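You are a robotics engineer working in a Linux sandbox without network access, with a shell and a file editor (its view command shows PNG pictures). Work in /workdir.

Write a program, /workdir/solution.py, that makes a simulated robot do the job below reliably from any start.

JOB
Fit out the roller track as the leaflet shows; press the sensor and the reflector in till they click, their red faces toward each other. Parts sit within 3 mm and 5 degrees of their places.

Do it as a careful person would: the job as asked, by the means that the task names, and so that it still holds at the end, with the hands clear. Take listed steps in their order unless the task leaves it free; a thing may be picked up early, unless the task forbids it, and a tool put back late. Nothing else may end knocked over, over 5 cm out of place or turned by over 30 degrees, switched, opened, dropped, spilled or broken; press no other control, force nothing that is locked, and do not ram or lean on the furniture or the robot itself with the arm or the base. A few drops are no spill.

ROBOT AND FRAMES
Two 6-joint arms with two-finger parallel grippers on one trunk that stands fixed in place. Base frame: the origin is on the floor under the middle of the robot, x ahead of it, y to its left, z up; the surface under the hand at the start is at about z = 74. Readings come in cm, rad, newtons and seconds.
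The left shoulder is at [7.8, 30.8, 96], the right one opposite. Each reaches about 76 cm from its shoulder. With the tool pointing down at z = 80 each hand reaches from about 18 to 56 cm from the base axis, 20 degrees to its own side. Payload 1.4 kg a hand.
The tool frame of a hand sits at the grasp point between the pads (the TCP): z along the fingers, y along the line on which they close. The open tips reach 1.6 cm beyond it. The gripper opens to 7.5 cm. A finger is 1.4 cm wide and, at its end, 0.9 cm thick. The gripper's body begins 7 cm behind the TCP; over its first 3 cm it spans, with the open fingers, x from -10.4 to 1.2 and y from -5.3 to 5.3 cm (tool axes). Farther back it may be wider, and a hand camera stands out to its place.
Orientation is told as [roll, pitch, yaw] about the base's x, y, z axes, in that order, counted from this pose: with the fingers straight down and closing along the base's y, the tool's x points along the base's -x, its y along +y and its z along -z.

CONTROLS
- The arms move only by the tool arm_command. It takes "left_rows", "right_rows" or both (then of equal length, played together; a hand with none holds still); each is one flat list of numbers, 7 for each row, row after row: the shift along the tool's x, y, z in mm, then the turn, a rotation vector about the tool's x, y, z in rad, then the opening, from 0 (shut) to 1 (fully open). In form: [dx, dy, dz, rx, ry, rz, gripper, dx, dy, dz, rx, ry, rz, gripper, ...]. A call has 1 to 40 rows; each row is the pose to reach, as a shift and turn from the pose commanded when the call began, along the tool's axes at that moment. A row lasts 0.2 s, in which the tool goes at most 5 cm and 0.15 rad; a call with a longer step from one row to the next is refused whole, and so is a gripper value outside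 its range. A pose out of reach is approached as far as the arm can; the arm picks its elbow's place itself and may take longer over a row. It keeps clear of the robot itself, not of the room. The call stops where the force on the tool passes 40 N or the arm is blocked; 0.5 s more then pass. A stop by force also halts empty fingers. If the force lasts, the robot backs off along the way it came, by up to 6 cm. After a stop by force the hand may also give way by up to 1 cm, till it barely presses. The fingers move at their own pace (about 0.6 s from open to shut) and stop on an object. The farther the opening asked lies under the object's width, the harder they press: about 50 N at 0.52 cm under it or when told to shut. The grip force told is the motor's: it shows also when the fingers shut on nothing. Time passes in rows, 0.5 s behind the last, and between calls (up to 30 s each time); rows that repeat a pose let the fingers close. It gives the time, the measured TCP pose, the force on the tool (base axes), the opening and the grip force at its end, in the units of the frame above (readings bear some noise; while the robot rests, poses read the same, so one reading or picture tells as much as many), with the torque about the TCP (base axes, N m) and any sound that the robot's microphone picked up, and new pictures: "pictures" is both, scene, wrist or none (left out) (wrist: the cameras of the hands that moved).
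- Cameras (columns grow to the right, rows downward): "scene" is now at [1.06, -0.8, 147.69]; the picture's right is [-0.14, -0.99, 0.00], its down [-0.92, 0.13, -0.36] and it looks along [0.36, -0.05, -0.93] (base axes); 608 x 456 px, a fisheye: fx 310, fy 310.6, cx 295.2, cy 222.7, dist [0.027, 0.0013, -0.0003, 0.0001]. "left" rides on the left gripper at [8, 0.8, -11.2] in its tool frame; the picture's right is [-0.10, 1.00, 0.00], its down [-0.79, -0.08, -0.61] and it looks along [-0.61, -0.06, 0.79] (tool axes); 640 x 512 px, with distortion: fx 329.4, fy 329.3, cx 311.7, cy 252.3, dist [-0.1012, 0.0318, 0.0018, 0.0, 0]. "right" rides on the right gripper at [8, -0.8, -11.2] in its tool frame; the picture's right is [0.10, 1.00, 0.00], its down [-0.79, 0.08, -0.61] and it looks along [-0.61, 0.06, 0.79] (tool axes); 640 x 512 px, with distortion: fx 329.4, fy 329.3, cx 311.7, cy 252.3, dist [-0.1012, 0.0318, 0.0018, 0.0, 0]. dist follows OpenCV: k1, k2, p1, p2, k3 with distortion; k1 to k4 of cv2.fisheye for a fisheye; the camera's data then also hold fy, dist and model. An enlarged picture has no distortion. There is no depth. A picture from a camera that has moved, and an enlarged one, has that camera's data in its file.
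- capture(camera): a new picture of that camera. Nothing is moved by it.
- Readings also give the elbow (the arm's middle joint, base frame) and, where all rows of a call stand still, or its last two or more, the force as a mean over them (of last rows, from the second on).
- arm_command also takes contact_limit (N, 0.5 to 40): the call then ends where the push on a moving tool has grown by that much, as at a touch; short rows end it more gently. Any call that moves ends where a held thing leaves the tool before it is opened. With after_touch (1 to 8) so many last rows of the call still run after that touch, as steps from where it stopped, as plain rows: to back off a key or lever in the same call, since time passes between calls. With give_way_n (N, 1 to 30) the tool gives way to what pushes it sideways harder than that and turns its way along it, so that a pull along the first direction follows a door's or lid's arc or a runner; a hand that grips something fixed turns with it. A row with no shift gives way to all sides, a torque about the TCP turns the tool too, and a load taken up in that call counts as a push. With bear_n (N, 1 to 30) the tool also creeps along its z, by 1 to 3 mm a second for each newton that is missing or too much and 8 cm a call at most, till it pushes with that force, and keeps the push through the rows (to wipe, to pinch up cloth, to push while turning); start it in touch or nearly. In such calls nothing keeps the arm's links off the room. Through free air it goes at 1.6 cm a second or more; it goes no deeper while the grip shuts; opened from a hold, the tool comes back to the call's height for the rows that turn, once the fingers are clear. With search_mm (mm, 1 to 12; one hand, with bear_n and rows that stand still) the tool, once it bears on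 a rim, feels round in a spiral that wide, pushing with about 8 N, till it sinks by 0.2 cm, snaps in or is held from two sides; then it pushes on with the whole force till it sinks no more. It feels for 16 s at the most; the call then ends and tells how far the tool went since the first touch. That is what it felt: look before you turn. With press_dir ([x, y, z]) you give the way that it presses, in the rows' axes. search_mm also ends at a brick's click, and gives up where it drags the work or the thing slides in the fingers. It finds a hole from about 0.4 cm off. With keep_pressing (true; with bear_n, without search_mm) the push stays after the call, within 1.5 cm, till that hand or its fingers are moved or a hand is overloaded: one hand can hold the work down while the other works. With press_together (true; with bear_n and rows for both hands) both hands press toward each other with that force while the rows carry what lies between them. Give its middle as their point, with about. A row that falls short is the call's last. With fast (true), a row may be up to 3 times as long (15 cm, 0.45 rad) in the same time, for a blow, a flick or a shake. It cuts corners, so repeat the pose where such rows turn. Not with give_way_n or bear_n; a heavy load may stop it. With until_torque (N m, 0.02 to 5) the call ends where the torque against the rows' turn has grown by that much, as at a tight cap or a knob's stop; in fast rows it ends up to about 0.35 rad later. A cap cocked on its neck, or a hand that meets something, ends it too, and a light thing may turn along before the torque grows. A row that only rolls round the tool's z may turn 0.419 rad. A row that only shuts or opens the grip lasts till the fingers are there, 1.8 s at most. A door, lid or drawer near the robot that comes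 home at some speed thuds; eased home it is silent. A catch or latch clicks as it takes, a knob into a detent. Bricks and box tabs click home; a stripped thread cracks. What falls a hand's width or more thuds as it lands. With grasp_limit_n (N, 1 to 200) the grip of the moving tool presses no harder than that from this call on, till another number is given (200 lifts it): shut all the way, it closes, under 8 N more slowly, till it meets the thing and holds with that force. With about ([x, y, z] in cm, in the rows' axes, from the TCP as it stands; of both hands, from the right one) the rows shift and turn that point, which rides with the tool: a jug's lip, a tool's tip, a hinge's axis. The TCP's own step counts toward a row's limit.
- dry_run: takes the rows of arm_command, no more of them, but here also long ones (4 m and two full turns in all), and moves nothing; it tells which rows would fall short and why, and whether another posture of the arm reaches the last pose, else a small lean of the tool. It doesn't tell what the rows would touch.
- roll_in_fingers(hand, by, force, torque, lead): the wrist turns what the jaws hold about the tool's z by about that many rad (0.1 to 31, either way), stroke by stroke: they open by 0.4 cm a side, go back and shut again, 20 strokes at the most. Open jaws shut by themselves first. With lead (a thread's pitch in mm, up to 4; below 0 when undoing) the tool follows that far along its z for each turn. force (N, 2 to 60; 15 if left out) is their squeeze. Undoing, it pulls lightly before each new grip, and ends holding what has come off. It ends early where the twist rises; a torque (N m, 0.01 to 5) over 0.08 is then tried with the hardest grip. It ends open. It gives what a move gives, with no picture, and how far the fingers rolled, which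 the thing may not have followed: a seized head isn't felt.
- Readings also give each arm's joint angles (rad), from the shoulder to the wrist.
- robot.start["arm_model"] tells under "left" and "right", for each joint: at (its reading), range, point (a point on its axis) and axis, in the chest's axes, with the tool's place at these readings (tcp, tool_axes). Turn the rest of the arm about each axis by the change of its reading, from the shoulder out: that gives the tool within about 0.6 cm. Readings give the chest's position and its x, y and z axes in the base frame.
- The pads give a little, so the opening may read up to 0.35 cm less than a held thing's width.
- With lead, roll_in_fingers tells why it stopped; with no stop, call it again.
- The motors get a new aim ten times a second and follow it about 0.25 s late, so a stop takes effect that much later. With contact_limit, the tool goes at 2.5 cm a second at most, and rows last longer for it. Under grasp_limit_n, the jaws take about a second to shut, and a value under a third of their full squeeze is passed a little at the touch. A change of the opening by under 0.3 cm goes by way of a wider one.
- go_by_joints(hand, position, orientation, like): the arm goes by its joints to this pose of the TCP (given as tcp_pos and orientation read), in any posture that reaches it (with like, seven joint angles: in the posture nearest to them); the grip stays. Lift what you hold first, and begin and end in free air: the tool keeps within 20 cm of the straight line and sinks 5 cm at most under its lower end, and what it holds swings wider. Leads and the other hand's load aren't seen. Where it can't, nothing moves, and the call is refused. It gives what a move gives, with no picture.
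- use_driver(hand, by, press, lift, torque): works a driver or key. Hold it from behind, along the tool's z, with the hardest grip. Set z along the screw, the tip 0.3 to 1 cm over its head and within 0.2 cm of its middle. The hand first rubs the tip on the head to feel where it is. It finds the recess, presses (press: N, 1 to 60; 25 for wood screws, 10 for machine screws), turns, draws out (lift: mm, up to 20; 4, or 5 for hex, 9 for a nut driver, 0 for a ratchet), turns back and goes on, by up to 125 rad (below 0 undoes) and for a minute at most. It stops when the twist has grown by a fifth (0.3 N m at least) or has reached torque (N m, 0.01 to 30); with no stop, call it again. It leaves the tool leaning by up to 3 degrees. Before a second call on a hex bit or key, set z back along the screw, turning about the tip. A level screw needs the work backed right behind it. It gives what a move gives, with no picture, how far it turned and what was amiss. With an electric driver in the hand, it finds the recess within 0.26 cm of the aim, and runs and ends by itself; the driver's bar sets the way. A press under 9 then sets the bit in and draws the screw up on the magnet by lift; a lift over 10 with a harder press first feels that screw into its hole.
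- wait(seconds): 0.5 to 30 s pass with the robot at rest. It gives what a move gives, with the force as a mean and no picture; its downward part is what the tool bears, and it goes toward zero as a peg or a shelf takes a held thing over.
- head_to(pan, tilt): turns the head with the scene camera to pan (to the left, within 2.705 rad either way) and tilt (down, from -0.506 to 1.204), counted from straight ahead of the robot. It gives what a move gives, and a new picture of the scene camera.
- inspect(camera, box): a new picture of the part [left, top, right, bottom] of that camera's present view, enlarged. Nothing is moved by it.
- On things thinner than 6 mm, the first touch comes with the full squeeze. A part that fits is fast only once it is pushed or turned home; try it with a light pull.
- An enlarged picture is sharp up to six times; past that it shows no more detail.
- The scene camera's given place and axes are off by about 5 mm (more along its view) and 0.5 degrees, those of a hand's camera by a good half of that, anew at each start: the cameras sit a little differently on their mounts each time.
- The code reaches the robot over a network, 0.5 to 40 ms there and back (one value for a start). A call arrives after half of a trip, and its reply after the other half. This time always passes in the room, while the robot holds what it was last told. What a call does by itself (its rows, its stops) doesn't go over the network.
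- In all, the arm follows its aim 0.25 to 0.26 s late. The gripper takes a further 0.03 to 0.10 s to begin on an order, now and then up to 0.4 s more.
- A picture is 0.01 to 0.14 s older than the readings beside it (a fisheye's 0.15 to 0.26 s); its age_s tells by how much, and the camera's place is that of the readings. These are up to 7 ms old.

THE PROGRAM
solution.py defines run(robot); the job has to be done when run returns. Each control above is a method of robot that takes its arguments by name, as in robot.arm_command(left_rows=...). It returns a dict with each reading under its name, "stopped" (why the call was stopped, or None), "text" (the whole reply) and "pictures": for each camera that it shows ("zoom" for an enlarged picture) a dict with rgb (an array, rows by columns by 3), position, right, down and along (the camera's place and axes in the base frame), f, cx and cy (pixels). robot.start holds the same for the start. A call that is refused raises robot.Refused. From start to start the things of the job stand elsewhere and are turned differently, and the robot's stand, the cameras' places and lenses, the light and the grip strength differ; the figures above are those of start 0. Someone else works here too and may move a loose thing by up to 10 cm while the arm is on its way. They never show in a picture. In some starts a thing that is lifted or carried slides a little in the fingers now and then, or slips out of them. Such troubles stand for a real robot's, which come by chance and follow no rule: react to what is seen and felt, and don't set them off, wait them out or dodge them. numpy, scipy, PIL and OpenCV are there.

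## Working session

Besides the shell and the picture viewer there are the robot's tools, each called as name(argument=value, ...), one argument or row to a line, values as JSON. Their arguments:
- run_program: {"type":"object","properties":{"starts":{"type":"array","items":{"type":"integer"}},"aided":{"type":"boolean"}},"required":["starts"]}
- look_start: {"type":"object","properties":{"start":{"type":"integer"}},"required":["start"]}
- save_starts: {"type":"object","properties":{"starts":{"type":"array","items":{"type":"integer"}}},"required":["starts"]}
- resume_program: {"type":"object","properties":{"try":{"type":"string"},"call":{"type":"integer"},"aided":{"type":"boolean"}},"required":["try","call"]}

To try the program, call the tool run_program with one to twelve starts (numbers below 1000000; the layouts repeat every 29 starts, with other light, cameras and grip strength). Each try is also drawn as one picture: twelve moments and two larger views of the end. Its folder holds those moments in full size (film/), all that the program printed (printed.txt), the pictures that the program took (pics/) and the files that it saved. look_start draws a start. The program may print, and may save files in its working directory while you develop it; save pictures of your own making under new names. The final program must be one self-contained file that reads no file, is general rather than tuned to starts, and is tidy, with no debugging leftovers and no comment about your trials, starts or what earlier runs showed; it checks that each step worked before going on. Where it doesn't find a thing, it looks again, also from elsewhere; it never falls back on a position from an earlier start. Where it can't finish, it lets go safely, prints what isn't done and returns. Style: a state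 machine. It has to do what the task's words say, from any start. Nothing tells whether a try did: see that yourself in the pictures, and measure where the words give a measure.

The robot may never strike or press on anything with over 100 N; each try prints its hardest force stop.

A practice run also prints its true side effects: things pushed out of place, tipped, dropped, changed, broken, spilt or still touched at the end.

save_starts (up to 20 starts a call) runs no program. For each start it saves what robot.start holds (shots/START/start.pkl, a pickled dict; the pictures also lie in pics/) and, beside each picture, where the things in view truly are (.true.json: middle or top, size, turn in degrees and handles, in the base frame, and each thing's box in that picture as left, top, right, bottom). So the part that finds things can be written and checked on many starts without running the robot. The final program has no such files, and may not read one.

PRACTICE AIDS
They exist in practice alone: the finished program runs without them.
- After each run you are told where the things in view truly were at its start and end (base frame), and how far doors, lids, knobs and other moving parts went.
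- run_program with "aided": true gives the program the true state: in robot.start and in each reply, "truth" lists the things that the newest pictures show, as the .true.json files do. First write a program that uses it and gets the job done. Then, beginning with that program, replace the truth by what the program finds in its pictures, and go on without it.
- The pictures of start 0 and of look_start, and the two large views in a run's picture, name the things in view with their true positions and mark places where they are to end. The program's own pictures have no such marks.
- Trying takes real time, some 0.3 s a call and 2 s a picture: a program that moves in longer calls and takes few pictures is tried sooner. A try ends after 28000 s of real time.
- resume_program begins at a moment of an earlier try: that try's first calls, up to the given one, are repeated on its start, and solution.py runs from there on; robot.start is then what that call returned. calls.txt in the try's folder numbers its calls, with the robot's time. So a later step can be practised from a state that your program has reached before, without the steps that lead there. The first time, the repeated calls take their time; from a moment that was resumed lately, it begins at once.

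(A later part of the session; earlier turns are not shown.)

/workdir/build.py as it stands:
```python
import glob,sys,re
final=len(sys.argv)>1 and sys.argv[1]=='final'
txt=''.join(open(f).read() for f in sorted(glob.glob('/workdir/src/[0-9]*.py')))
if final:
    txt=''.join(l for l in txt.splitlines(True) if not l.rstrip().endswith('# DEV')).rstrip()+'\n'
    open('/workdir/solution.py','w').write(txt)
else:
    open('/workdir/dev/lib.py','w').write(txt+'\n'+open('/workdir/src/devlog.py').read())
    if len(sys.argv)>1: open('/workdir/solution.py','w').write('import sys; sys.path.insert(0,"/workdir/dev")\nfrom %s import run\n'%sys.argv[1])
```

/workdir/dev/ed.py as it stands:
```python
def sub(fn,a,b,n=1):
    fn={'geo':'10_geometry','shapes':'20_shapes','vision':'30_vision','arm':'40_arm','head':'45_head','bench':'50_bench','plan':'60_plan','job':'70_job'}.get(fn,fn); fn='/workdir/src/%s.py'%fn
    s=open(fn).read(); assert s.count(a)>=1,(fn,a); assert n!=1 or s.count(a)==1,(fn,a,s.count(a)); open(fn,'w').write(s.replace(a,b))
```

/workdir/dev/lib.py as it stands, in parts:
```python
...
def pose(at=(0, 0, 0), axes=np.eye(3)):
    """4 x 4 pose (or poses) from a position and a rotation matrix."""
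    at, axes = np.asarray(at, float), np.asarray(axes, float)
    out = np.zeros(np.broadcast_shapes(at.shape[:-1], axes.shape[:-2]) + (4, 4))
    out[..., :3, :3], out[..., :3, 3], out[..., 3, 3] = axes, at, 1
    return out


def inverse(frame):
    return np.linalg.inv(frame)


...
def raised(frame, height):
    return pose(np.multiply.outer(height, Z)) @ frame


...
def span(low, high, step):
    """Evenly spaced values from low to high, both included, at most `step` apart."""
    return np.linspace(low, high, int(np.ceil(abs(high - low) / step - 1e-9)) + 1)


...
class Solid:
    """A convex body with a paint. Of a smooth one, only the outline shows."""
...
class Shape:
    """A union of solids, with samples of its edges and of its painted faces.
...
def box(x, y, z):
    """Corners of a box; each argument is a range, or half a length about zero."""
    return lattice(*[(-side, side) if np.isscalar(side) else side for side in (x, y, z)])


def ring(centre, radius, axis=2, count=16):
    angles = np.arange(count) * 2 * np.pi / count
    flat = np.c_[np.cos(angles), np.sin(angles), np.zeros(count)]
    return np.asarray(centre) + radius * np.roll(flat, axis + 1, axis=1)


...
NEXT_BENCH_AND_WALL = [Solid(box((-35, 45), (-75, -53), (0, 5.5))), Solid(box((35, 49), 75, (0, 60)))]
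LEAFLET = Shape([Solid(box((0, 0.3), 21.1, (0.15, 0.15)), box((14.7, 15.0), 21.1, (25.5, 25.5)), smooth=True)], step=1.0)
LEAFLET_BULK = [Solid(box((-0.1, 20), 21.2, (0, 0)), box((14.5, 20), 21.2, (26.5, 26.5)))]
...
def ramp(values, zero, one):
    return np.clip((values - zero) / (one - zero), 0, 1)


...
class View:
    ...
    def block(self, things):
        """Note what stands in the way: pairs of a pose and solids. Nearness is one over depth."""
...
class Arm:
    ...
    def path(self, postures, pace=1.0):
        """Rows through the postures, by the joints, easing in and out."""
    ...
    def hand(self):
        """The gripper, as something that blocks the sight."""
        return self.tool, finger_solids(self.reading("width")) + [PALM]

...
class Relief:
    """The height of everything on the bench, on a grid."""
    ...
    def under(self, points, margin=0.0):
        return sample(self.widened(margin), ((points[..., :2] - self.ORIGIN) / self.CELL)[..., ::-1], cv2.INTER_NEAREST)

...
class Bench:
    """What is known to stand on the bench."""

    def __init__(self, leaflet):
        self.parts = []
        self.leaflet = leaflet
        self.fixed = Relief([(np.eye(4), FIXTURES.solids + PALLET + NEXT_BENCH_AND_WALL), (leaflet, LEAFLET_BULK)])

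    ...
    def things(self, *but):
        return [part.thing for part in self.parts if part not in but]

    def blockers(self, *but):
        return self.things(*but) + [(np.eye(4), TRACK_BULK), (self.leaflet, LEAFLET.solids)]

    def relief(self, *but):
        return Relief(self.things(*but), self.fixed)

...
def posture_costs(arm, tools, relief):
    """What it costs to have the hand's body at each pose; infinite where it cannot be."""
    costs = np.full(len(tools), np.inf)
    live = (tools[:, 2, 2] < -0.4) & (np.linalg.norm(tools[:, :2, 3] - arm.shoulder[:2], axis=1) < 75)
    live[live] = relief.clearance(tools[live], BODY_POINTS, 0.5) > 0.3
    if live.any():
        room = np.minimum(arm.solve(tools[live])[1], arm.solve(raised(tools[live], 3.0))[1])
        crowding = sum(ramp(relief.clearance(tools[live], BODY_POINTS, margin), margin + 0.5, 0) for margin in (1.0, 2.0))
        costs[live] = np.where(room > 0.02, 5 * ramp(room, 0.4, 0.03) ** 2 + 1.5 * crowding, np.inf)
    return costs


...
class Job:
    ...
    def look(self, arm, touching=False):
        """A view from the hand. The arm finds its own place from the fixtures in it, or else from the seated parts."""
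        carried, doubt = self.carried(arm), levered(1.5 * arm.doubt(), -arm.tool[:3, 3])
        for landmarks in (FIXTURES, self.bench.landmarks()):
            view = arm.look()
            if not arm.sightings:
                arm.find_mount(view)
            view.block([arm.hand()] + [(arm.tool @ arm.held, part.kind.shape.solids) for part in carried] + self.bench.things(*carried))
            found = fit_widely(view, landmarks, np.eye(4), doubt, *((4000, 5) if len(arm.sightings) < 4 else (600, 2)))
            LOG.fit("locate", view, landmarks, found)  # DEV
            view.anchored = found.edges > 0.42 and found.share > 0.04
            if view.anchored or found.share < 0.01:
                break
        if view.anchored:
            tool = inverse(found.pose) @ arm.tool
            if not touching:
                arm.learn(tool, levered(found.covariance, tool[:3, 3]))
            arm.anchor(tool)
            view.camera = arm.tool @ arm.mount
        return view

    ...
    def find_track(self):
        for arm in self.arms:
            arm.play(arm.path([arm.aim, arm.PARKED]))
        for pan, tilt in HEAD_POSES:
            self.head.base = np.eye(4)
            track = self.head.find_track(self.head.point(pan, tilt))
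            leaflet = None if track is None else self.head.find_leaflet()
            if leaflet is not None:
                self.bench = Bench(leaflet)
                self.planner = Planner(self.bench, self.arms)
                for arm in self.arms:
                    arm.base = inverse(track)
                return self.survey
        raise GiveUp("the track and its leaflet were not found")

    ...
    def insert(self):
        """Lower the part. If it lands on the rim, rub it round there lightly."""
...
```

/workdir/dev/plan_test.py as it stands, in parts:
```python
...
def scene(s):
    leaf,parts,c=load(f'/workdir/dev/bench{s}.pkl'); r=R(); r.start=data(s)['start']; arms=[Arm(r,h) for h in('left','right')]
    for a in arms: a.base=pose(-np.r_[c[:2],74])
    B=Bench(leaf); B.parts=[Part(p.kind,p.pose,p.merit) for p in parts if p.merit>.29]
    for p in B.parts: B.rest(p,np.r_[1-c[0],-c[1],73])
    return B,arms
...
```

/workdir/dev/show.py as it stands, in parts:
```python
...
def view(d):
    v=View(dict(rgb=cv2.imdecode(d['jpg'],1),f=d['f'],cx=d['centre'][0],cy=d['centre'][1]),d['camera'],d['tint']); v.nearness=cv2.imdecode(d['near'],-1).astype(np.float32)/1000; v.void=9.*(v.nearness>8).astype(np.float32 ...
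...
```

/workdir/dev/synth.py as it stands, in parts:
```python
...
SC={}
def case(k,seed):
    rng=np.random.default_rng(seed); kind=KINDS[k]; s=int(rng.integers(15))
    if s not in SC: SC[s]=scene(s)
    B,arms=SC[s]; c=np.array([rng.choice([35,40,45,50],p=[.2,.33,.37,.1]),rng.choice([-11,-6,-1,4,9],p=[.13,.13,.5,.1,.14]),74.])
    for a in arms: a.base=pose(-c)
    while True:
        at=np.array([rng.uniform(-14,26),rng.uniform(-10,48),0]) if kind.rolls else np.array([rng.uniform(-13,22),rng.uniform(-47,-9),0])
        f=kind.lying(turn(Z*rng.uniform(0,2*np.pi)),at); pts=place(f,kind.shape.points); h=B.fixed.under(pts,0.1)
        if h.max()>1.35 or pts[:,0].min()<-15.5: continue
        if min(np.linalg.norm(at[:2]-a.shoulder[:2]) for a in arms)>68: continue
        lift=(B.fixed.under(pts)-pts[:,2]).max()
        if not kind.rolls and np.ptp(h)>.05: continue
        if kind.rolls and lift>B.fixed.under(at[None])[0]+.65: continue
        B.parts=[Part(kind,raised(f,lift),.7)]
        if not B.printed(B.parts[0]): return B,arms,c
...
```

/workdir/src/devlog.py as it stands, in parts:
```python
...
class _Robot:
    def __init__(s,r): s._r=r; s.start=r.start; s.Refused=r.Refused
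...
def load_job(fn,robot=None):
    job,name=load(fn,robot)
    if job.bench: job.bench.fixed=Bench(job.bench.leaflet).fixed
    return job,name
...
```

```bash
cd /workdir && cat > /tmp/e1.py <<'EOF'
import sys; sys.path.insert(0,'/workdir/dev')
from ed import sub
sub('shapes','LEAFLET = Shape(','''# The plate that carries the robot's shoulders, in the base frame.
SHOULDERS = [Solid(box((-7.5, 17.1), 43.5, (82, 86.2)))] + [Solid(*[ring((6, y, z), 5.0) for z in (86, 101)]) for y in (-30, 30)]
LEAFLET = Shape(''')
sub('bench','''    def __init__(self, leaflet):
        self.parts = []
        self.leaflet = leaflet
''','''    def __init__(self, leaflet, base):
        self.parts, self.leaflet, self.shoulders = [], leaflet, (base, SHOULDERS)
''')
sub('bench','(leaflet, LEAFLET_BULK)])','(leaflet, LEAFLET_BULK), self.shoulders])')
sub('bench','(self.leaflet, LEAFLET.solids)]','(self.leaflet, LEAFLET.solids), self.shoulders]')
sub('job','Bench(leaflet)','Bench(leaflet, inverse(track))')
sub('job','''            view.block([arm.hand()] + [(arm.tool @ arm.held, part.kind.shape.solids) for part in carried] + self.bench.things(*carried))
''','''            load = [(arm.tool @ arm.held, part.kind.shape.solids) for part in carried]
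            view.block([arm.hand(), self.bench.shoulders] + load + self.bench.things(*carried))
''')
sub('plan','''        costs[live] = np.where(room > 0.02, 5 * ramp(room, 0.4, 0.03) ** 2 + 1.5 * crowding, np.inf)
''','''        eyes = (raised(tools[live], 3.0) @ arm.mount)[:, None, :3, 3]
        rays = eyes + (tools[live, None, :3, 3] - eyes) * span(0.1, 0.6, 0.1)[:, None]
        blind = (relief.under(rays, 2.0) > np.maximum(rays[..., 2], 10)).any(1)
        costs[live] = np.where(room > 0.02, 5 * ramp(room, 0.4, 0.03) ** 2 + 1.5 * crowding + 12 * blind, np.inf)
''')
sub('plan','''be; infinite where it cannot be."""''','''be; infinite where it cannot be."""''') if 0 else None
for fn,a,b in (('src/devlog.py','Bench(job.bench.leaflet).fixed','Bench(job.bench.leaflet,job.arms[0].base).fixed; job.bench and setattr(job.bench,"shoulders",(job.arms[0].base,SHOULDERS))'),
  ('dev/plan_test.py','B=Bench(leaf);','B=Bench(leaf,arms[0].base);'),
  ('dev/synth.py','''    if s not in SC: SC[s]=scene(s)
    B,arms=SC[s];''','''    if s not in SC: B,arms=scene(s); SC[s]=B,arms,Bench(B.leaflet,pose((-200,0,0))).fixed
    B,arms,F=SC[s];'''),
  ('dev/synth.py','    while True:\n','    B.fixed=Relief([(pose(-c),SHOULDERS)],F)\n    while True:\n')):
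    s=open('/workdir/'+fn).read(); assert a in s,(fn,a); open('/workdir/'+fn,'w').write(s.replace(a,b))
EOF
python /tmp/e1.py; python build.py; export OMP_NUM_THREADS=1; python dev/synth.py 1 2000 1000 | grep -v "cost 1\|cost 2[0-9]";  python dev/synth.py 4 1000 1000 | grep -v "cost 1";  python dev/synth.py 5 1000 1000 | grep -v "cost 1"; (python dev/plan_test.py 3 5 0 > /tmp/a.txt & python dev/plan_test.py 14 6 12 > /tmp/b.txt; wait); cat /tmp/a.txt /tmp/b.txt
```

```text
1274 [40. -1.] at [-3.   5.2  1.9] yaw 90 d 40 NONE
1648 [50. -1.] at [21.8 23.6  1.1] yaw 17 d 66 cost 30 gap 0.12 w2.2
1927 [50.  9.] at [22.  32.1  1.1] yaw 84 d 67 cost 30 gap 0.77 w-50.0
2464 [40. -1.] at [22.3 21.6  1.1] yaw 4 d 57 cost 31 gap 0.12 w2.2
2626 [45. -1.] at [24.9 28.2  1.1] yaw 78 d 64 cost 31 gap 1.00 w-50.0
2725 [45.  4.] at [23.1 45.6  1.1] yaw 114 d 65 cost 31 gap 0.81 w-50.0
none 1 of 2000 164s
1135 [45. -1.] at [  7.3 -14.2   1.8] yaw 75 d 49 NONE
1184 [45. -1.] at [ 21.  -24.4   1. ] yaw 123 d 60 cost 32 gap 0.10 w1.9
1790 [40. -1.] at [ 17.1 -25.    1. ] yaw 17 d 51 cost 31 gap 0.10 w1.9
1925 [ 45. -11.] at [ 21.7 -24.7   1. ] yaw 160 d 61 NONE
none 2 of 1000 40s
1081 [50. -1.] at [ 19.4 -24.1   1. ] yaw 75 d 64 NONE
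1651 [35.  9.] at [ 21.  -23.8   1. ] yaw 50 d 52 NONE
1762 [40. -1.] at [ 18.2 -23.6   1. ] yaw 58 d 52 cost 21 gap 0.12 w3.0
1790 [40. -1.] at [ 17.1 -25.    0.9] yaw 17 d 51 NONE
1925 [ 45. -11.] at [ 21.7 -24.7   0.9] yaw 160 d 61 NONE
none 4 of 1000 37s
3 36s
 steel roller left from [0.2 4.1 2.0] to [16.3 47.0 1.1] ASIDE cost 11.4 tilt 30/29 spin 0 pad [0.8 0.0] depth 1.55 gap 0.80/1.30
 brake roller left from [-5.8 20.6 1.1] to [0.0 5.3 4.5] cost 7.4 tilt 17/15 spin -6 pad [-1.6 0.0] depth 1.40 gap 0.80/1.30
 brake roller left from [13.8 17.2 1.1] to [0.0 -6.7 4.5] cost 15.2 tilt 15/7 spin -13 pad [-2.5 0.0] depth 1.55 gap 0.25/1.30
5 36s
 steel roller left from [1.6 19.1 1.5] to [23.1 30.1 1.1] ASIDE cost 8.5 tilt 8/15 spin -6 pad [-0.0 0.0] depth 1.25 gap 0.80/1.30
 steel roller left from [-1.1 6.2 2.0] to [20.2 47.0 1.1] ASIDE cost 13.1 tilt 24/22 spin 0 pad [-1.6 0.0] depth 1.75 gap 0.80/1.30
 sensor right from [2.0 -9.3 3.5] to [-4.0 -38.5 1.8] ASIDE cost 2.3 tilt 22/22 spin 0 pad [0.5 0.0] depth 2.45 gap 1.30/1.30
 steel roller left from [13.5 23.8 1.7] to [0.0 9.3 4.5] cost 7.1 tilt 15/15 spin -6 pad [0.0 0.0] depth 1.40 gap 0.80/0.50
  NO CARRY
 side guide right from [15.7 -32.5 1.0] to [5.2 1.3 6.4] cost 1.4 tilt 0/0 spin 0 pad [0.0 -3.2] depth 1.20 gap 1.30/1.30
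0 52s
 steel roller left from [1.6 7.1 1.9] to [-4.2 36.1 1.7] ASIDE cost 17.9 tilt 10/7 spin 6 pad [2.5 0.0] depth 1.25 gap 0.50/1.30
 steel roller left from [-4.2 36.1 1.7] to [0.0 -2.7 4.5] cost 7.1 tilt 30/29 spin 0 pad [0.8 0.0] depth 1.40 gap 1.30/0.50
 steel roller right from [0.0 1.3 4.5] to [0.0 -10.7 4.5] cost 13.9 tilt 7/7 spin 0 pad [0.0 0.0] depth 0.95 gap 0.50/0.50
14 19s
 steel roller left from [1.7 15.2 1.9] to [21.1 43.0 1.1] ASIDE cost 10.9 tilt 14/15 spin 0 pad [2.5 0.0] depth 1.10 gap 1.30/1.30
 steel roller left from [-11.5 43.7 1.1] to [0.0 9.3 4.5] cost 8.0 tilt 8/7 spin 0 pad [-1.6 0.0] depth 1.40 gap 1.30/0.50
6 17s
 steel roller left from [20.4 29.7 1.2] to [0.0 13.3 4.5] cost 6.6 tilt 10/7 spin 6 pad [-1.6 0.0] depth 1.25 gap 1.30/1.30
 steel roller left from [-1.3 21.1 1.2] to [0.0 1.3 4.5] cost 7.1 tilt 9/7 spin 6 pad [0.0 0.0] depth 1.10 gap 0.50/0.50
 steel roller left from [-6.7 49.6 1.3] to [0.0 9.3 4.5] cost 10.8 tilt 14/0 spin 13 pad [0.0 0.0] depth 1.55 gap 1.30/0.50
12 10s
 steel roller left from [10.7 17.3 1.2] to [0.0 -2.7 4.5] cost 6.6 tilt 21/22 spin 0 pad [-2.5 0.0] depth 1.25 gap 1.30/0.50
 sensor right from [21.1 -38.5 2.7] to [-4.0 -38.5 1.8] ASIDE cost 0.8 tilt 31/29 spin 0 pad [-0.2 0.0] depth 1.01 gap 1.30/1.30
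```

```bash
cd /workdir && sed -n '/MOVE end stop/,/f174/p' runs/027_start14/log.txt | grep -v "^  c" | cut -c1-170 | sed -n '1,75p'
```

```text
  MOVE end stop right from [10.2 -38.6 4.9] to [0.0 -14.3 5.8] cost 0.0 tilt 0/0 spin 0 pad [0.0 0.0] depth 0.21 gap 1.30/1.30
== approach call 419 t 752 real 568
  f144 locate e0.58 p1.00 s0.10 at[-0.15 -0.15 0.07][0.2 0.0 0.0] sd[0.046 0.017 0.071]
  f145 part end stop e0.60 p0.94 s1.00 at[10.08 -38.43 3.56][0.1 -0.3 0.5] sd[0.017 0.013 0.047]
  f146 part reflector e0.00 p0.00 s0.00 at[21.73 -41.51 1.02][-0.7 -0.3 -76.5] sd[0.400 0.400 0.060]
== grasp call 421 t 756 real 573
  f147 locate e0.55 p1.00 s0.07 at[0.00 0.11 -0.31][-0.2 -0.2 0.1] sd[0.065 0.017 0.097]
  f148 part end stop e0.68 p0.97 s1.00 at[10.10 -38.49 3.65][0.1 -0.3 -0.3] sd[0.016 0.009 0.035]
  # at grip [-0.18 0.03 -0.03][0.2 0.4 0.0]
== carry call 432 t 774 real 582
== align call 436 t 782 real 587
  f149 locate e0.56 p1.00 s0.26 at[-0.20 0.06 0.16][0.2 0.3 0.1] sd[0.009 0.008 0.029]
  f150 held end stop e0.65 p0.64 s0.75 at[0.12 -14.41 10.62][-0.2 0.5 -0.6] sd[0.019 0.014 0.030]
  # align [-0.13 0.10 -1.22][0.2 -0.5 0.6]
  f151 locate e0.58 p1.00 s0.24 at[0.01 -0.01 0.02][-0.0 -0.1 0.0] sd[0.009 0.008 0.029]
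  f152 held end stop e0.62 p0.66 s0.77 at[-0.03 -14.26 9.46][-0.0 0.7 -0.1] sd[0.022 0.014 0.031]
  # align [0.01 -0.04 -0.86][0.0 -0.7 0.1]
  # at entry [0.03 0.01 -0.05][-0.2 -0.1 -0.1]
== insert call 445 t 795 real 597
  # inserted [0.02 0.12 0.06][0.1 -0.1 -0.0]
  # inserted [0.02 0.12 0.06][0.1 -0.1 -0.0]
  # inserted [0.02 0.12 0.06][0.1 -0.1 -0.0]
  f153 locate e0.54 p1.00 s0.18 at[0.08 -0.01 -0.10][-0.0 -0.1 -0.2] sd[0.010 0.008 0.023]
  f154 held end stop e0.67 p0.65 s0.58 at[0.04 -14.30 5.60][0.0 -0.5 -0.2] sd[0.079 0.015 0.082]
  # seen [-0.04 0.00 0.15][-0.0 0.5 0.2]
== release call 461 t 817 real 611
== check call 464 t 824 real 614
  f155 locate e0.55 p1.00 s0.25 at[-0.05 0.00 0.15][0.1 0.0 0.1] sd[0.009 0.009 0.031]
  f156 part end stop e0.70 p0.95 s0.73 at[-0.10 -14.24 5.38][-0.9 -8.4 -0.1] sd[0.075 0.014 0.108]
  # placed [0.10 -0.06 0.37][0.9 8.4 0.1]
  # SETBACK the end stop does not sit right
== choose call 465 t 824 real 616
  MOVE end stop right from [-0.3 -14.2 6.8] to [0.0 -14.3 5.8] cost 0.3 tilt 8/0 spin 0 pad [0.0 0.0] depth 0.21 gap 0.80/1.30
== approach call 465 t 824 real 616
  f157 locate e0.57 p1.00 s0.26 at[-0.06 0.06 0.09][0.1 -0.1 0.1] sd[0.012 0.009 0.033]
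  f158 part end stop e0.65 p0.96 s0.73 at[-0.17 -14.24 5.50][-0.2 -7.1 -0.7] sd[0.190 0.017 0.242]
  f159 part sensor e0.00 p0.00 s0.00 at[-10.78 -22.69 1.00][0.0 -0.0 85.2] sd[0.400 0.400 0.060]
== grasp call 468 t 827 real 619
  f160 locate e0.58 p1.00 s0.22 at[-0.05 0.05 0.02][0.2 -0.0 0.0] sd[0.012 0.008 0.027]
  f161 part end stop e0.66 p0.85 s0.76 at[-0.82 -14.27 5.82][-0.6 -13.6 -0.2] sd[0.062 0.012 0.072]
  # PRECAUTION look again
== choose call 470 t 830 real 622
  MOVE end stop right from [-1.1 -14.3 7.2] to [0.0 -14.3 5.8] cost 0.0 tilt 13/0 spin 0 pad [0.0 0.0] depth 0.21 gap 1.30/1.30
== approach call 470 t 830 real 622
  f162 locate e0.57 p1.00 s0.27 at[-0.00 0.04 0.09][0.1 -0.1 0.1] sd[0.018 0.009 0.035]
  f163 part end stop e0.62 p0.87 s0.80 at[-0.93 -14.29 6.37][-0.3 -16.5 -0.2] sd[0.061 0.014 0.065]
  f164 part sensor e0.00 p0.00 s0.00 at[-10.78 -22.69 1.00][0.0 -0.0 85.2] sd[0.400 0.400 0.060]
== grasp call 473 t 833 real 625
  f165 locate e0.59 p1.00 s0.22 at[-0.05 0.03 -0.02][0.1 -0.0 0.1] sd[0.016 0.008 0.027]
  f166 part end stop e0.55 p0.75 s0.79 at[-1.24 -14.31 6.42][-0.7 -17.9 0.2] sd[0.238 0.021 0.197]
  # at grip [0.00 0.03 0.04][0.0 0.2 -0.1]
== carry call 484 t 850 real 633
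== align call 488 t 857 real 637
  f167 locate e0.58 p1.00 s0.27 at[-0.15 0.14 0.16][0.2 0.1 0.1] sd[0.009 0.008 0.031]
  f168 held end stop e0.51 p0.69 s0.73 at[0.95 -14.83 11.12][0.4 4.9 -0.5] sd[0.023 0.016 0.035]
  # align [-1.04 0.53 -1.79][-0.4 -4.9 0.5]
  f169 locate e0.59 p1.00 s0.26 at[-0.07 0.08 -0.09][0.1 0.0 0.1] sd[0.010 0.008 0.029]
  f170 held end stop e0.61 p0.85 s0.72 at[0.88 -14.49 9.61][-1.1 17.5 -1.4] sd[0.029 0.012 0.046]
  # align [-1.47 0.12 -1.50][1.1 -17.5 1.4]
  # at entry [-1.47 0.12 -1.50][1.1 -17.5 1.4]
== insert call 493 t 864 real 644
  # inserted [-1.47 0.12 -4.35][1.1 -17.5 1.4]
  # inserted [0.02 0.08 -0.71][-0.0 0.1 0.0]
  # inserted [-0.00 0.05 -0.70][0.1 -0.1 0.0]
  f171 locate e0.56 p1.00 s0.23 at[0.17 -0.03 0.00][0.0 -0.4 -0.1] sd[0.016 0.007 0.019]
  f172 held end stop e0.69 p0.76 s0.48 at[-0.09 -14.32 6.22][-0.2 -5.7 -0.3] sd[0.245 0.021 0.108]
  # seen [0.09 0.02 -0.47][0.2 5.7 0.3]
== release call 515 t 921 real 678
== check call 518 t 928 real 680
  f173 locate e0.61 p1.00 s0.23 at[0.13 -0.16 0.06][-0.1 0.0 -0.1] sd[0.026 0.008 0.031]
  f174 part end stop e0.54 p0.93 s0.74 at[-0.02 -14.32 5.70][-0.4 0.3 -0.2] sd[0.058 0.012 0.049]
```

```bash
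cd /workdir; ls; wc -l src/*
```

```text
build.py
dev
pics
runs
shots
solution.py
src
start0
tools
   100 src/10_geometry.py
   217 src/20_shapes.py
   357 src/30_vision.py
   257 src/40_arm.py
    56 src/45_head.py
   323 src/50_bench.py
   288 src/60_plan.py
   477 src/70_job.py
    66 src/devlog.py
  2141 total
```

```bash
cd /workdir; cat src/60_plan.py
```

```text
# ---------------------------------------------------------------------------------- planning

# How far each finger stands off a part, the margins asked beside and under it, and the cost.
# The first is a last resort for picking up: a finger may graze what is next to the part.
ROOMS = ((0.1, 0.0, -0.2, 20.0), (0.12, 0.1, 0.0, 9.0), (0.25, 0.2, 0.17, 3.0), (0.5, 0.2, 0.17, 1.5), (0.8, 0.2, 0.17, 0.3), (1.3, 0.2, 0.17, 0.0))
DETOUR = 4.0


def posture_costs(arm, tools, relief):
    """What it costs to have the hand's body at each pose; infinite where it cannot be."""
    costs = np.full(len(tools), np.inf)
    live = (tools[:, 2, 2] < -0.4) & (np.linalg.norm(tools[:, :2, 3] - arm.shoulder[:2], axis=1) < 75)
    live[live] = relief.clearance(tools[live], BODY_POINTS, 0.5) > 0.3
    if live.any():
        room = np.minimum(arm.solve(tools[live])[1], arm.solve(raised(tools[live], 3.0))[1])
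        crowding = sum(ramp(relief.clearance(tools[live], BODY_POINTS, margin), margin + 0.5, 0) for margin in (1.0, 2.0))
        eyes = (raised(tools[live], 3.0) @ arm.mount)[:, None, :3, 3]
        rays = eyes + (tools[live, None, :3, 3] - eyes) * span(0.1, 0.6, 0.1)[:, None]
        blind = (relief.under(rays, 2.0) > np.maximum(rays[..., 2], 10)).any(1)
        costs[live] = np.where(room > 0.02, 5 * ramp(room, 0.4, 0.03) ** 2 + 1.5 * crowding + 12 * blind, np.inf)
    return costs


def grip_costs(arm, tools, widths, relief, weight=1.0, rooms=ROOMS):
    """What it costs to have the fingers round a part at each pose, and how far they may stand off."""
    costs, gaps = np.full(len(tools), np.inf), np.zeros(len(tools))
    for width in np.unique(widths):
        free = widths == width
        for room, beside, under, cost in rooms:
            free[free] = relief.clearance(tools[free], finger_points(width + 2 * room), beside) > under
            costs[free], gaps[free] = weight * cost, room
        free, fins = (widths == width) & (gaps > 0), finger_points(width + 1.0)
        costs[free] += 1.5 * (relief.clearance(tools[free], fins[fins[:, 2] < 0], 0.5) < 0.4)
        costs[free] += 1.8 * ramp(relief.clearance(tools[free], fins, 0.5), 0.4, 0.1)
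    costs[gaps > 0] += posture_costs(arm, tools[gaps > 0], relief)
    return costs, gaps


class Move:
    """One arm takes a part from `source` to `target`; these are poses of the part.

    `grip` is the tool's pose in the part's frame, `seat` the place in the track, if it goes to one.
    `entry` is how deep it goes into a seat or a berth. A move without a target only closes the fingers on the part.
    """

    def __init__(self, arm, part, cost, start, pick, gap, target=None, release_gap=0.0, goal=None):
        self.arm, self.part, self.cost, kind = arm, part, cost, part.kind
        self.source, self.grip, self.width = start @ kind.turns[pick[0]], kind.grips[pick[1]], kind.widths[pick[1]]
        self.turn, self.gap, self.target, self.release_gap = inverse(part.pose) @ self.source, gap, target, release_gap
        self.seat = goal if among(goal, kind.places) else None
        self.entry = kind.entry if among(goal, kind.places + list(kind.berths)) else 0.0
        self.gripped, self.attempts = None, 0

    @property
    def way(self):
        """The side from which the hand comes."""
        return self.source[:3, 2] if self.part.kind.rolls else Z

    def over_source(self, height):
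        return pose(self.way * height) @ self.source @ self.grip


def among(frame, frames):
    return any(frame is other for other in frames)


def cheapest(moves):
    return min((move for move in moves if move), key=lambda move: move.cost, default=None)


class Planner:
    """Decides which part goes where next, by which arm and in which grip."""

    def __init__(self, bench, arms):
        self.bench, self.arms, self.failed, self.sights = bench, arms, [], []

    def pick_costs(self, arm, kind, start, picks, relief):
        """What each of these picks costs for a part that lies at `start`, and how far the fingers may stand off."""
        turns, grips = picks.T
        tools = start @ kind.turns[turns] @ kind.grips[grips]
        costs, gaps = grip_costs(arm, tools, kind.widths[grips], relief)
        for tool in self.failed:
            costs += 4 * (np.linalg.norm(gap(tool, tools) * (1, 1, 1, 6, 6, 6), axis=1) < 1.5)
        return costs + kind.pick_costs[turns, grips], gaps

    def move(self, arm, part, start, goals, relief, bound=np.inf):
        """The arm's easiest move of a part to one of the goals (pairs of cost and pose), if under the bound."""
        kind, best = part.kind, None
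        ends = (np.array([frame for _, frame in goals])[:, None] @ kind.twins).reshape(-1, 4, 4)
        extras = np.repeat([cost for cost, _ in goals], len(kind.twins))
        weight = 1.0 if kind.clicks and not among(goals[0][1], kind.places) else 0.4
        for batch in kind.batches:
            turns, grips = batch.T
            if kind.pick_costs[turns[0], grips[0]] + extras.min() >= bound:
                break
            costs, gaps = self.pick_costs(arm, kind, start, batch, relief)
            order = np.argsort(costs)[:np.sum(costs + extras.min() < bound)]
            order = order[np.sort(np.unique(grips[order], return_index=True)[1])][:max(16, 600 // len(ends))]
            if len(order):
                tools = (ends[:, None] @ kind.grips[grips[order]]).reshape(-1, 4, 4)
                put_costs, put_gaps = grip_costs(arm, tools, np.tile(kind.widths[grips[order]], len(ends)), relief, weight, ROOMS[1:])
                totals = put_costs + np.add.outer(extras, costs[order]).ravel()
                if totals.min() < bound:
                    end, pick = divmod(totals.argmin(), len(order))
                    bound, pick = totals.min(), order[pick]
                    best = Move(arm, part, bound, start, batch[pick], gaps[pick], ends[end], put_gaps[totals.argmin()], goals[end // len(kind.twins)][1])
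        return best

    def direct(self, parts, places, *ignored):
        """The easiest move of one of the parts to one of the places, the first place preferred."""
        goals, reliefs = list(enumerate(places)), [self.bench.relief(part, *ignored) for part in parts]
        for bound in (8.0, np.inf):
            best = None
            for (part, relief), arm in itertools.product(zip(parts, reliefs), self.arms):
                best = self.move(arm, part, part.pose, goals, relief, best.cost if best else bound) or best
            if best:
                return best
        return None

    def relay(self, parts, places):
        """A seated roller is moved on, to leave its place to one that cannot be brought so far."""
        seated = [other for other in self.bench.parts if other.kind is parts[0].kind and other.seat is not None]
        for move in sorted(filter(None, (self.direct([other], places) for other in seated)), key=lambda move: move.cost):
            if onward := self.direct(parts, [move.part.seat], move.part):
                move.cost += onward.cost + DETOUR / 2
                return move
        return None

    def grippers(self, part, *ignored):
        """The arms that can grip a part."""
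        relief = self.bench.relief(part, *ignored)
        return [arm for arm in self.arms
                if any(np.isfinite(self.pick_costs(arm, part.kind, part.pose, batch, relief)[0]).any() for batch in part.kind.batches)]

    def swing(self, part):
        """The fingers close askew on one end of a roller, and so swing it round to where it can be gripped."""
        kind, relief, itself, moves = part.kind, self.bench.relief(part), Relief([part.thing]), []
        picks = np.vstack(kind.batches)
        grips = kind.turns[picks[:, 0]] @ kind.grips[picks[:, 1]]
        pads = grips[:, 0, 3] - grips[:, 0, 2] * grips[:, 2, 3] / grips[:, 2, 2]
        for end, angle, room in itertools.product((-2.9, 2.9), np.array([-50, -35, -20, 20, 35, 50]) * DEG, (1.3, 2.5)):
            sweep = part.pose @ pose(end * X, turn(np.outer(np.linspace(0, angle, 10), Z))) @ pose(-end * X)
            if relief.clearance(sweep, kind.cloud, 0).min() > -0.2 and sweep[-1, 0, 3] > BENCH_X[0] + 7:
                clear = np.abs(pads - end) < 0.6
                for obstacles in (itself, relief):
                    clear[clear] = obstacles.clearance(sweep[-1] @ grips[clear], finger_points(ROLLER_WIDTH + 2 * room), 0.2) > 0.17
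                for arm in self.arms if clear.any() else ():
                    costs, gaps = self.pick_costs(arm, kind, sweep[-1], picks[clear], relief)
                    costs = np.where(gaps == ROOMS[-1][0], costs + 3 * DETOUR + 6 * abs(angle) + room, np.inf)
                    if np.isfinite(costs.min()):
                        moves.append(Move(arm, part, costs.min(), sweep[-1], picks[clear][costs.argmin()], room))
        return cheapest(moves)

    def free_spots(self, part, arm, relief):
        """Costs and poses for putting the part down on open, level bench beside the track."""
        kind, ranked = part.kind, []
        spots = lattice(span(BENCH_X[0] + 7, 26, 1.0), span(BENCH_Y[0] + 7, 50, 1.0), [0])
        spots = spots[(np.abs(spots[:, 0]) > 10) | (np.abs(spots[:, 1]) > 19.5)]
        spots[:, 2] = self.bench.fixed.under(spots)
        spots = spots[spots[:, 2] < 0.7]
        lying = max(kind.rests, key=lambda rest: rest[2] @ part.pose[2, :3])
        for rest, yaw in itertools.product([lying] + [kind.rests[0]] * (lying is not kind.rests[0]), span(0, 330, 30) * DEG):
            if yaw < np.pi or len(kind.twins) == 1:
                frames = kind.lying(turn(Z * yaw) @ rest, spots)
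                points = place(frames, kind.cloud[::4])
                level = (np.abs(relief.under(points) - spots[:, 2:]).max(1) < 0.05) & (points[..., 0].min(1) > BENCH_X[0] + 2)
                crowding = np.array([relief.under(points, margin).max(1) - spots[:, 2] for margin in (0.6, 1.5, 3.0)])
                cost = (2 * ramp(crowding[1:], 0, 2.5).sum(0) + spots[:, 2] + np.linalg.norm(spots - part.middle, axis=1) / 30
                        + ((np.linalg.norm(spots[:, :2] - arm.shoulder[:2], axis=1) - 40) / 16) ** 2 + kind.rolls * abs(np.sin(yaw)))
                cost[~level | (crowding[0] > 0.05)] = np.inf
                for rank in range(4):
                    if np.isfinite(cost.min()):
                        best = cost.argmin()
                        ranked.append((cost[best] + rank, cost[best], frames[best]))
                        cost[np.linalg.norm(spots - spots[best], axis=1) < 8] = np.inf
        return [entry[1:] for entry in sorted(ranked, key=lambda entry: entry[0])[:24]]

    def aside(self, part):
        """A move to a berth or a spot on the bench from which the part can be taken on to its place."""
        kind, relief, moves = part.kind, self.bench.relief(part), []
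        later = Relief([(seat, other.shape.solids) for other in KINDS[2:KINDS.index(kind)] for seat in other.places], relief)
        places = [(0, seat) for seat in self.bench.open_places(kind) or kind.places]
        berths = [(-6.0, berth) for berth in kind.berths
                  if np.linalg.norm(gap(berth, part.pose)[:2]) > 1 and relief.clearance(berth, kind.cloud[kind.cloud[:, 2] > 0.3], 0.6) > 0]
        for arm in self.grippers(part):
            goals = []
            for cost, frame in berths + self.free_spots(part, arm, relief):
                onward = cheapest(self.move(other, part, frame, places, later, 9.0) for other in self.arms)
                goals.append((cost + DETOUR + (onward.cost if onward else 15), frame))
            moves.append(goals and self.move(arm, part, part.pose, goals, relief))
        return cheapest(moves)

    def unblock(self, part):
        """A move that takes away what keeps the fingers from a part."""
        others = [other for other in self.bench.parts if other is not part and not (other.kind.clicks and other.seat is not None)]
        for other in sorted(others, key=lambda other: np.linalg.norm(other.middle - part.middle) - other.kind.radius)[:3]:
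            if self.grippers(part, other) and (move := self.aside(other)):
                return move
        return None

    def next_move(self, kind):
        """The next move toward seating the parts of this kind. The track is cleared first."""
        places = self.bench.open_places(kind)
        inside = sorted((part for part in self.bench.loose() if part.in_track), key=lambda part: part.kind is kind)
        parts = inside or self.bench.loose(kind)
        if len(inside) > 1 or parts[0].kind is not kind:
            move = next(filter(None, map(self.aside, inside)), None)
        else:
            move = self.direct(parts, places)
            if not move or move.cost > 9:
                move = cheapest([move, kind.rolls and self.relay(parts, places)] + [self.aside(part) for part in ([move.part] if move else parts)])
        if not move or move.cost > 4 * DETOUR:
            move = cheapest([move] + [self.swing(part) for part in ([move.part] if move else parts) if part.kind.rolls and part.seat is None])
        return move or next(filter(None, map(self.unblock, parts)), None)

    def viewpoint(self, point, part=None, facing=np.zeros(3)):
        """An arm and a pose from which its camera sees a point: from above, from a new side and, if given, along a line."""
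        relief, screen, options = self.bench.relief(), self.bench.relief(part), []
        earlier = np.reshape([sight for target, sight in self.sights if np.linalg.norm(target - point) < 2], (-1, 3))
        for arm in self.arms:
            heading = turn(Z * np.arctan2(*(point - arm.shoulder)[1::-1]))
            axes = [heading @ turn(-Y * lean) @ turn(Z * yaw) @ TOOL_DOWN for lean in span(-10, 40, 10) * DEG for yaw in span(-105, 105, 15) * DEG]
            tools = np.vstack([pose(point, axes) @ pose((ahead, 0, -12)) for ahead in (-2, 3, 8)])
            sights = unit((tools @ arm.mount)[:, :3, 3] - point)
            costs = posture_costs(arm, tools, relief) - 12 * sights[:, 2] - 12 * np.abs(sights @ facing)
            rays = point + sights[:, None] * span(1.2, 14, 0.25)[:, None]
            costs += sum(5 * (screen.under(rays, margin) > rays[..., 2]).any(1) for margin in (0.1, 0.6))
            costs += 4 * ramp(sights @ earlier.T, 0.9, 1).sum(1)
            costs[relief.clearance(tools, finger_points(FULL_OPENING), 2.0) < 2.5] = np.inf
            options.append((costs.min(), arm, tools[costs.argmin()], sights[costs.argmin()]))
        cost, arm, tool, sight = min(options, key=lambda option: option[0])
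        self.sights.append((point, sight))
        return (arm, tool) if np.isfinite(cost) else (None, None)


def escape(arm, joints, points, relief):
    """Postures that lead from this one up into free air, and their clearances.

    After the first bit, the way bends aside from what is tall and from the edge of the arm's reach.
    """
    steps = np.vstack([[1.5 * Z]] + [ring(rise * Z, radius, count=8) for rise in (1.5, 0) for radius in (0.8, 1.8)])
    postures, clearances = [joints], [relief.clearance(arm.tool_at(joints), points, 2.0)]
    while clearances[-1] < 11 and len(postures) < 16:
        tools = pose(steps) @ arm.tool_at(postures[-1])
        tried, room = arm.solve(tools)
        touch, near, wide = (np.minimum(relief.clearance(tools, points, margin), 11) for margin in (0.3, 1.0, 2.0))
        merit = touch + near + wide - np.linalg.norm(steps[:, :2], axis=1) * (1.5 + 3 * (touch[0] < 2))
        merit[(room < 0.02) | (touch < min(touch[0], 0.3))] = -np.inf
        if np.isinf(merit.max()):
            break
        postures.append(tried[merit.argmax()])
        clearances.append(wide[merit.argmax()])
    return postures, np.array(clearances)


def crossings(arm, start, end):
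    """Ways from one posture to another: direct, drawn in toward the shoulder, and with the arm folded."""
    direct = np.linspace(start, end, 7)
    yield list(direct)
    for pull, picks in itertools.product((3, 6, 10, 14, 19), ([0, 1, 2, 3, 4, 5, 6], [0, 0, 2, 3, 4, 6, 6])):
        tools = arm.tool_at(direct[picks])
        inward = unit((arm.shoulder - tools[:, :3, 3]) * (1, 1, 0)) * np.array([0, 0.9, 1, 1, 1, 0.9, 0])[:, None]
        postures, room = arm.solve(pose(pull * inward) @ tools)
        if room[1:-1].min() > 0.02:
            yield list(postures)
    for folded in (0.5, 1):
        middle = direct[3].copy()
        middle[1:5] += folded * (arm.PARKED - middle)[1:5]
        yield [start, middle, end]


def plan_route(arm, goal, relief, load):
    """Legs (lists of postures) from here to the goal: up, across and down. None if there is no way.

    A load is kept low and over the bench.
    """
    points = np.vstack([finger_points(round(max(arm.opening, arm.reading("width")), 1))[::2], BODY_POINTS, load])
    routes, escapes = [], [escape(arm, joints, points, relief) for joints in (arm.aim, goal)]
    for height in (2.5, 4.5, 7.0, 10.5):
        up, down = (postures[:1 + np.argmax(np.minimum(clearances, height))] for postures, clearances in escapes)
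        for across in crossings(arm, up[-1], down[-1]):
            tools = arm.tool_at(subdivided(across, 42 // (len(across) - 1)))
            if relief.clearance(tools, points, 2.0).min() > 1.8:
                cost = tools[:, 2, 3].mean() + len(load[:1]) * 10 * ramp(tools[:, 0, 3], BENCH_X[0] + 8, BENCH_X[0]).max()
                routes.append((cost, [leg for leg in (up, across, down[::-1]) if len(leg) > 1]))
                break
    return min(routes, key=lambda route: route[0])[1] if routes else None
```

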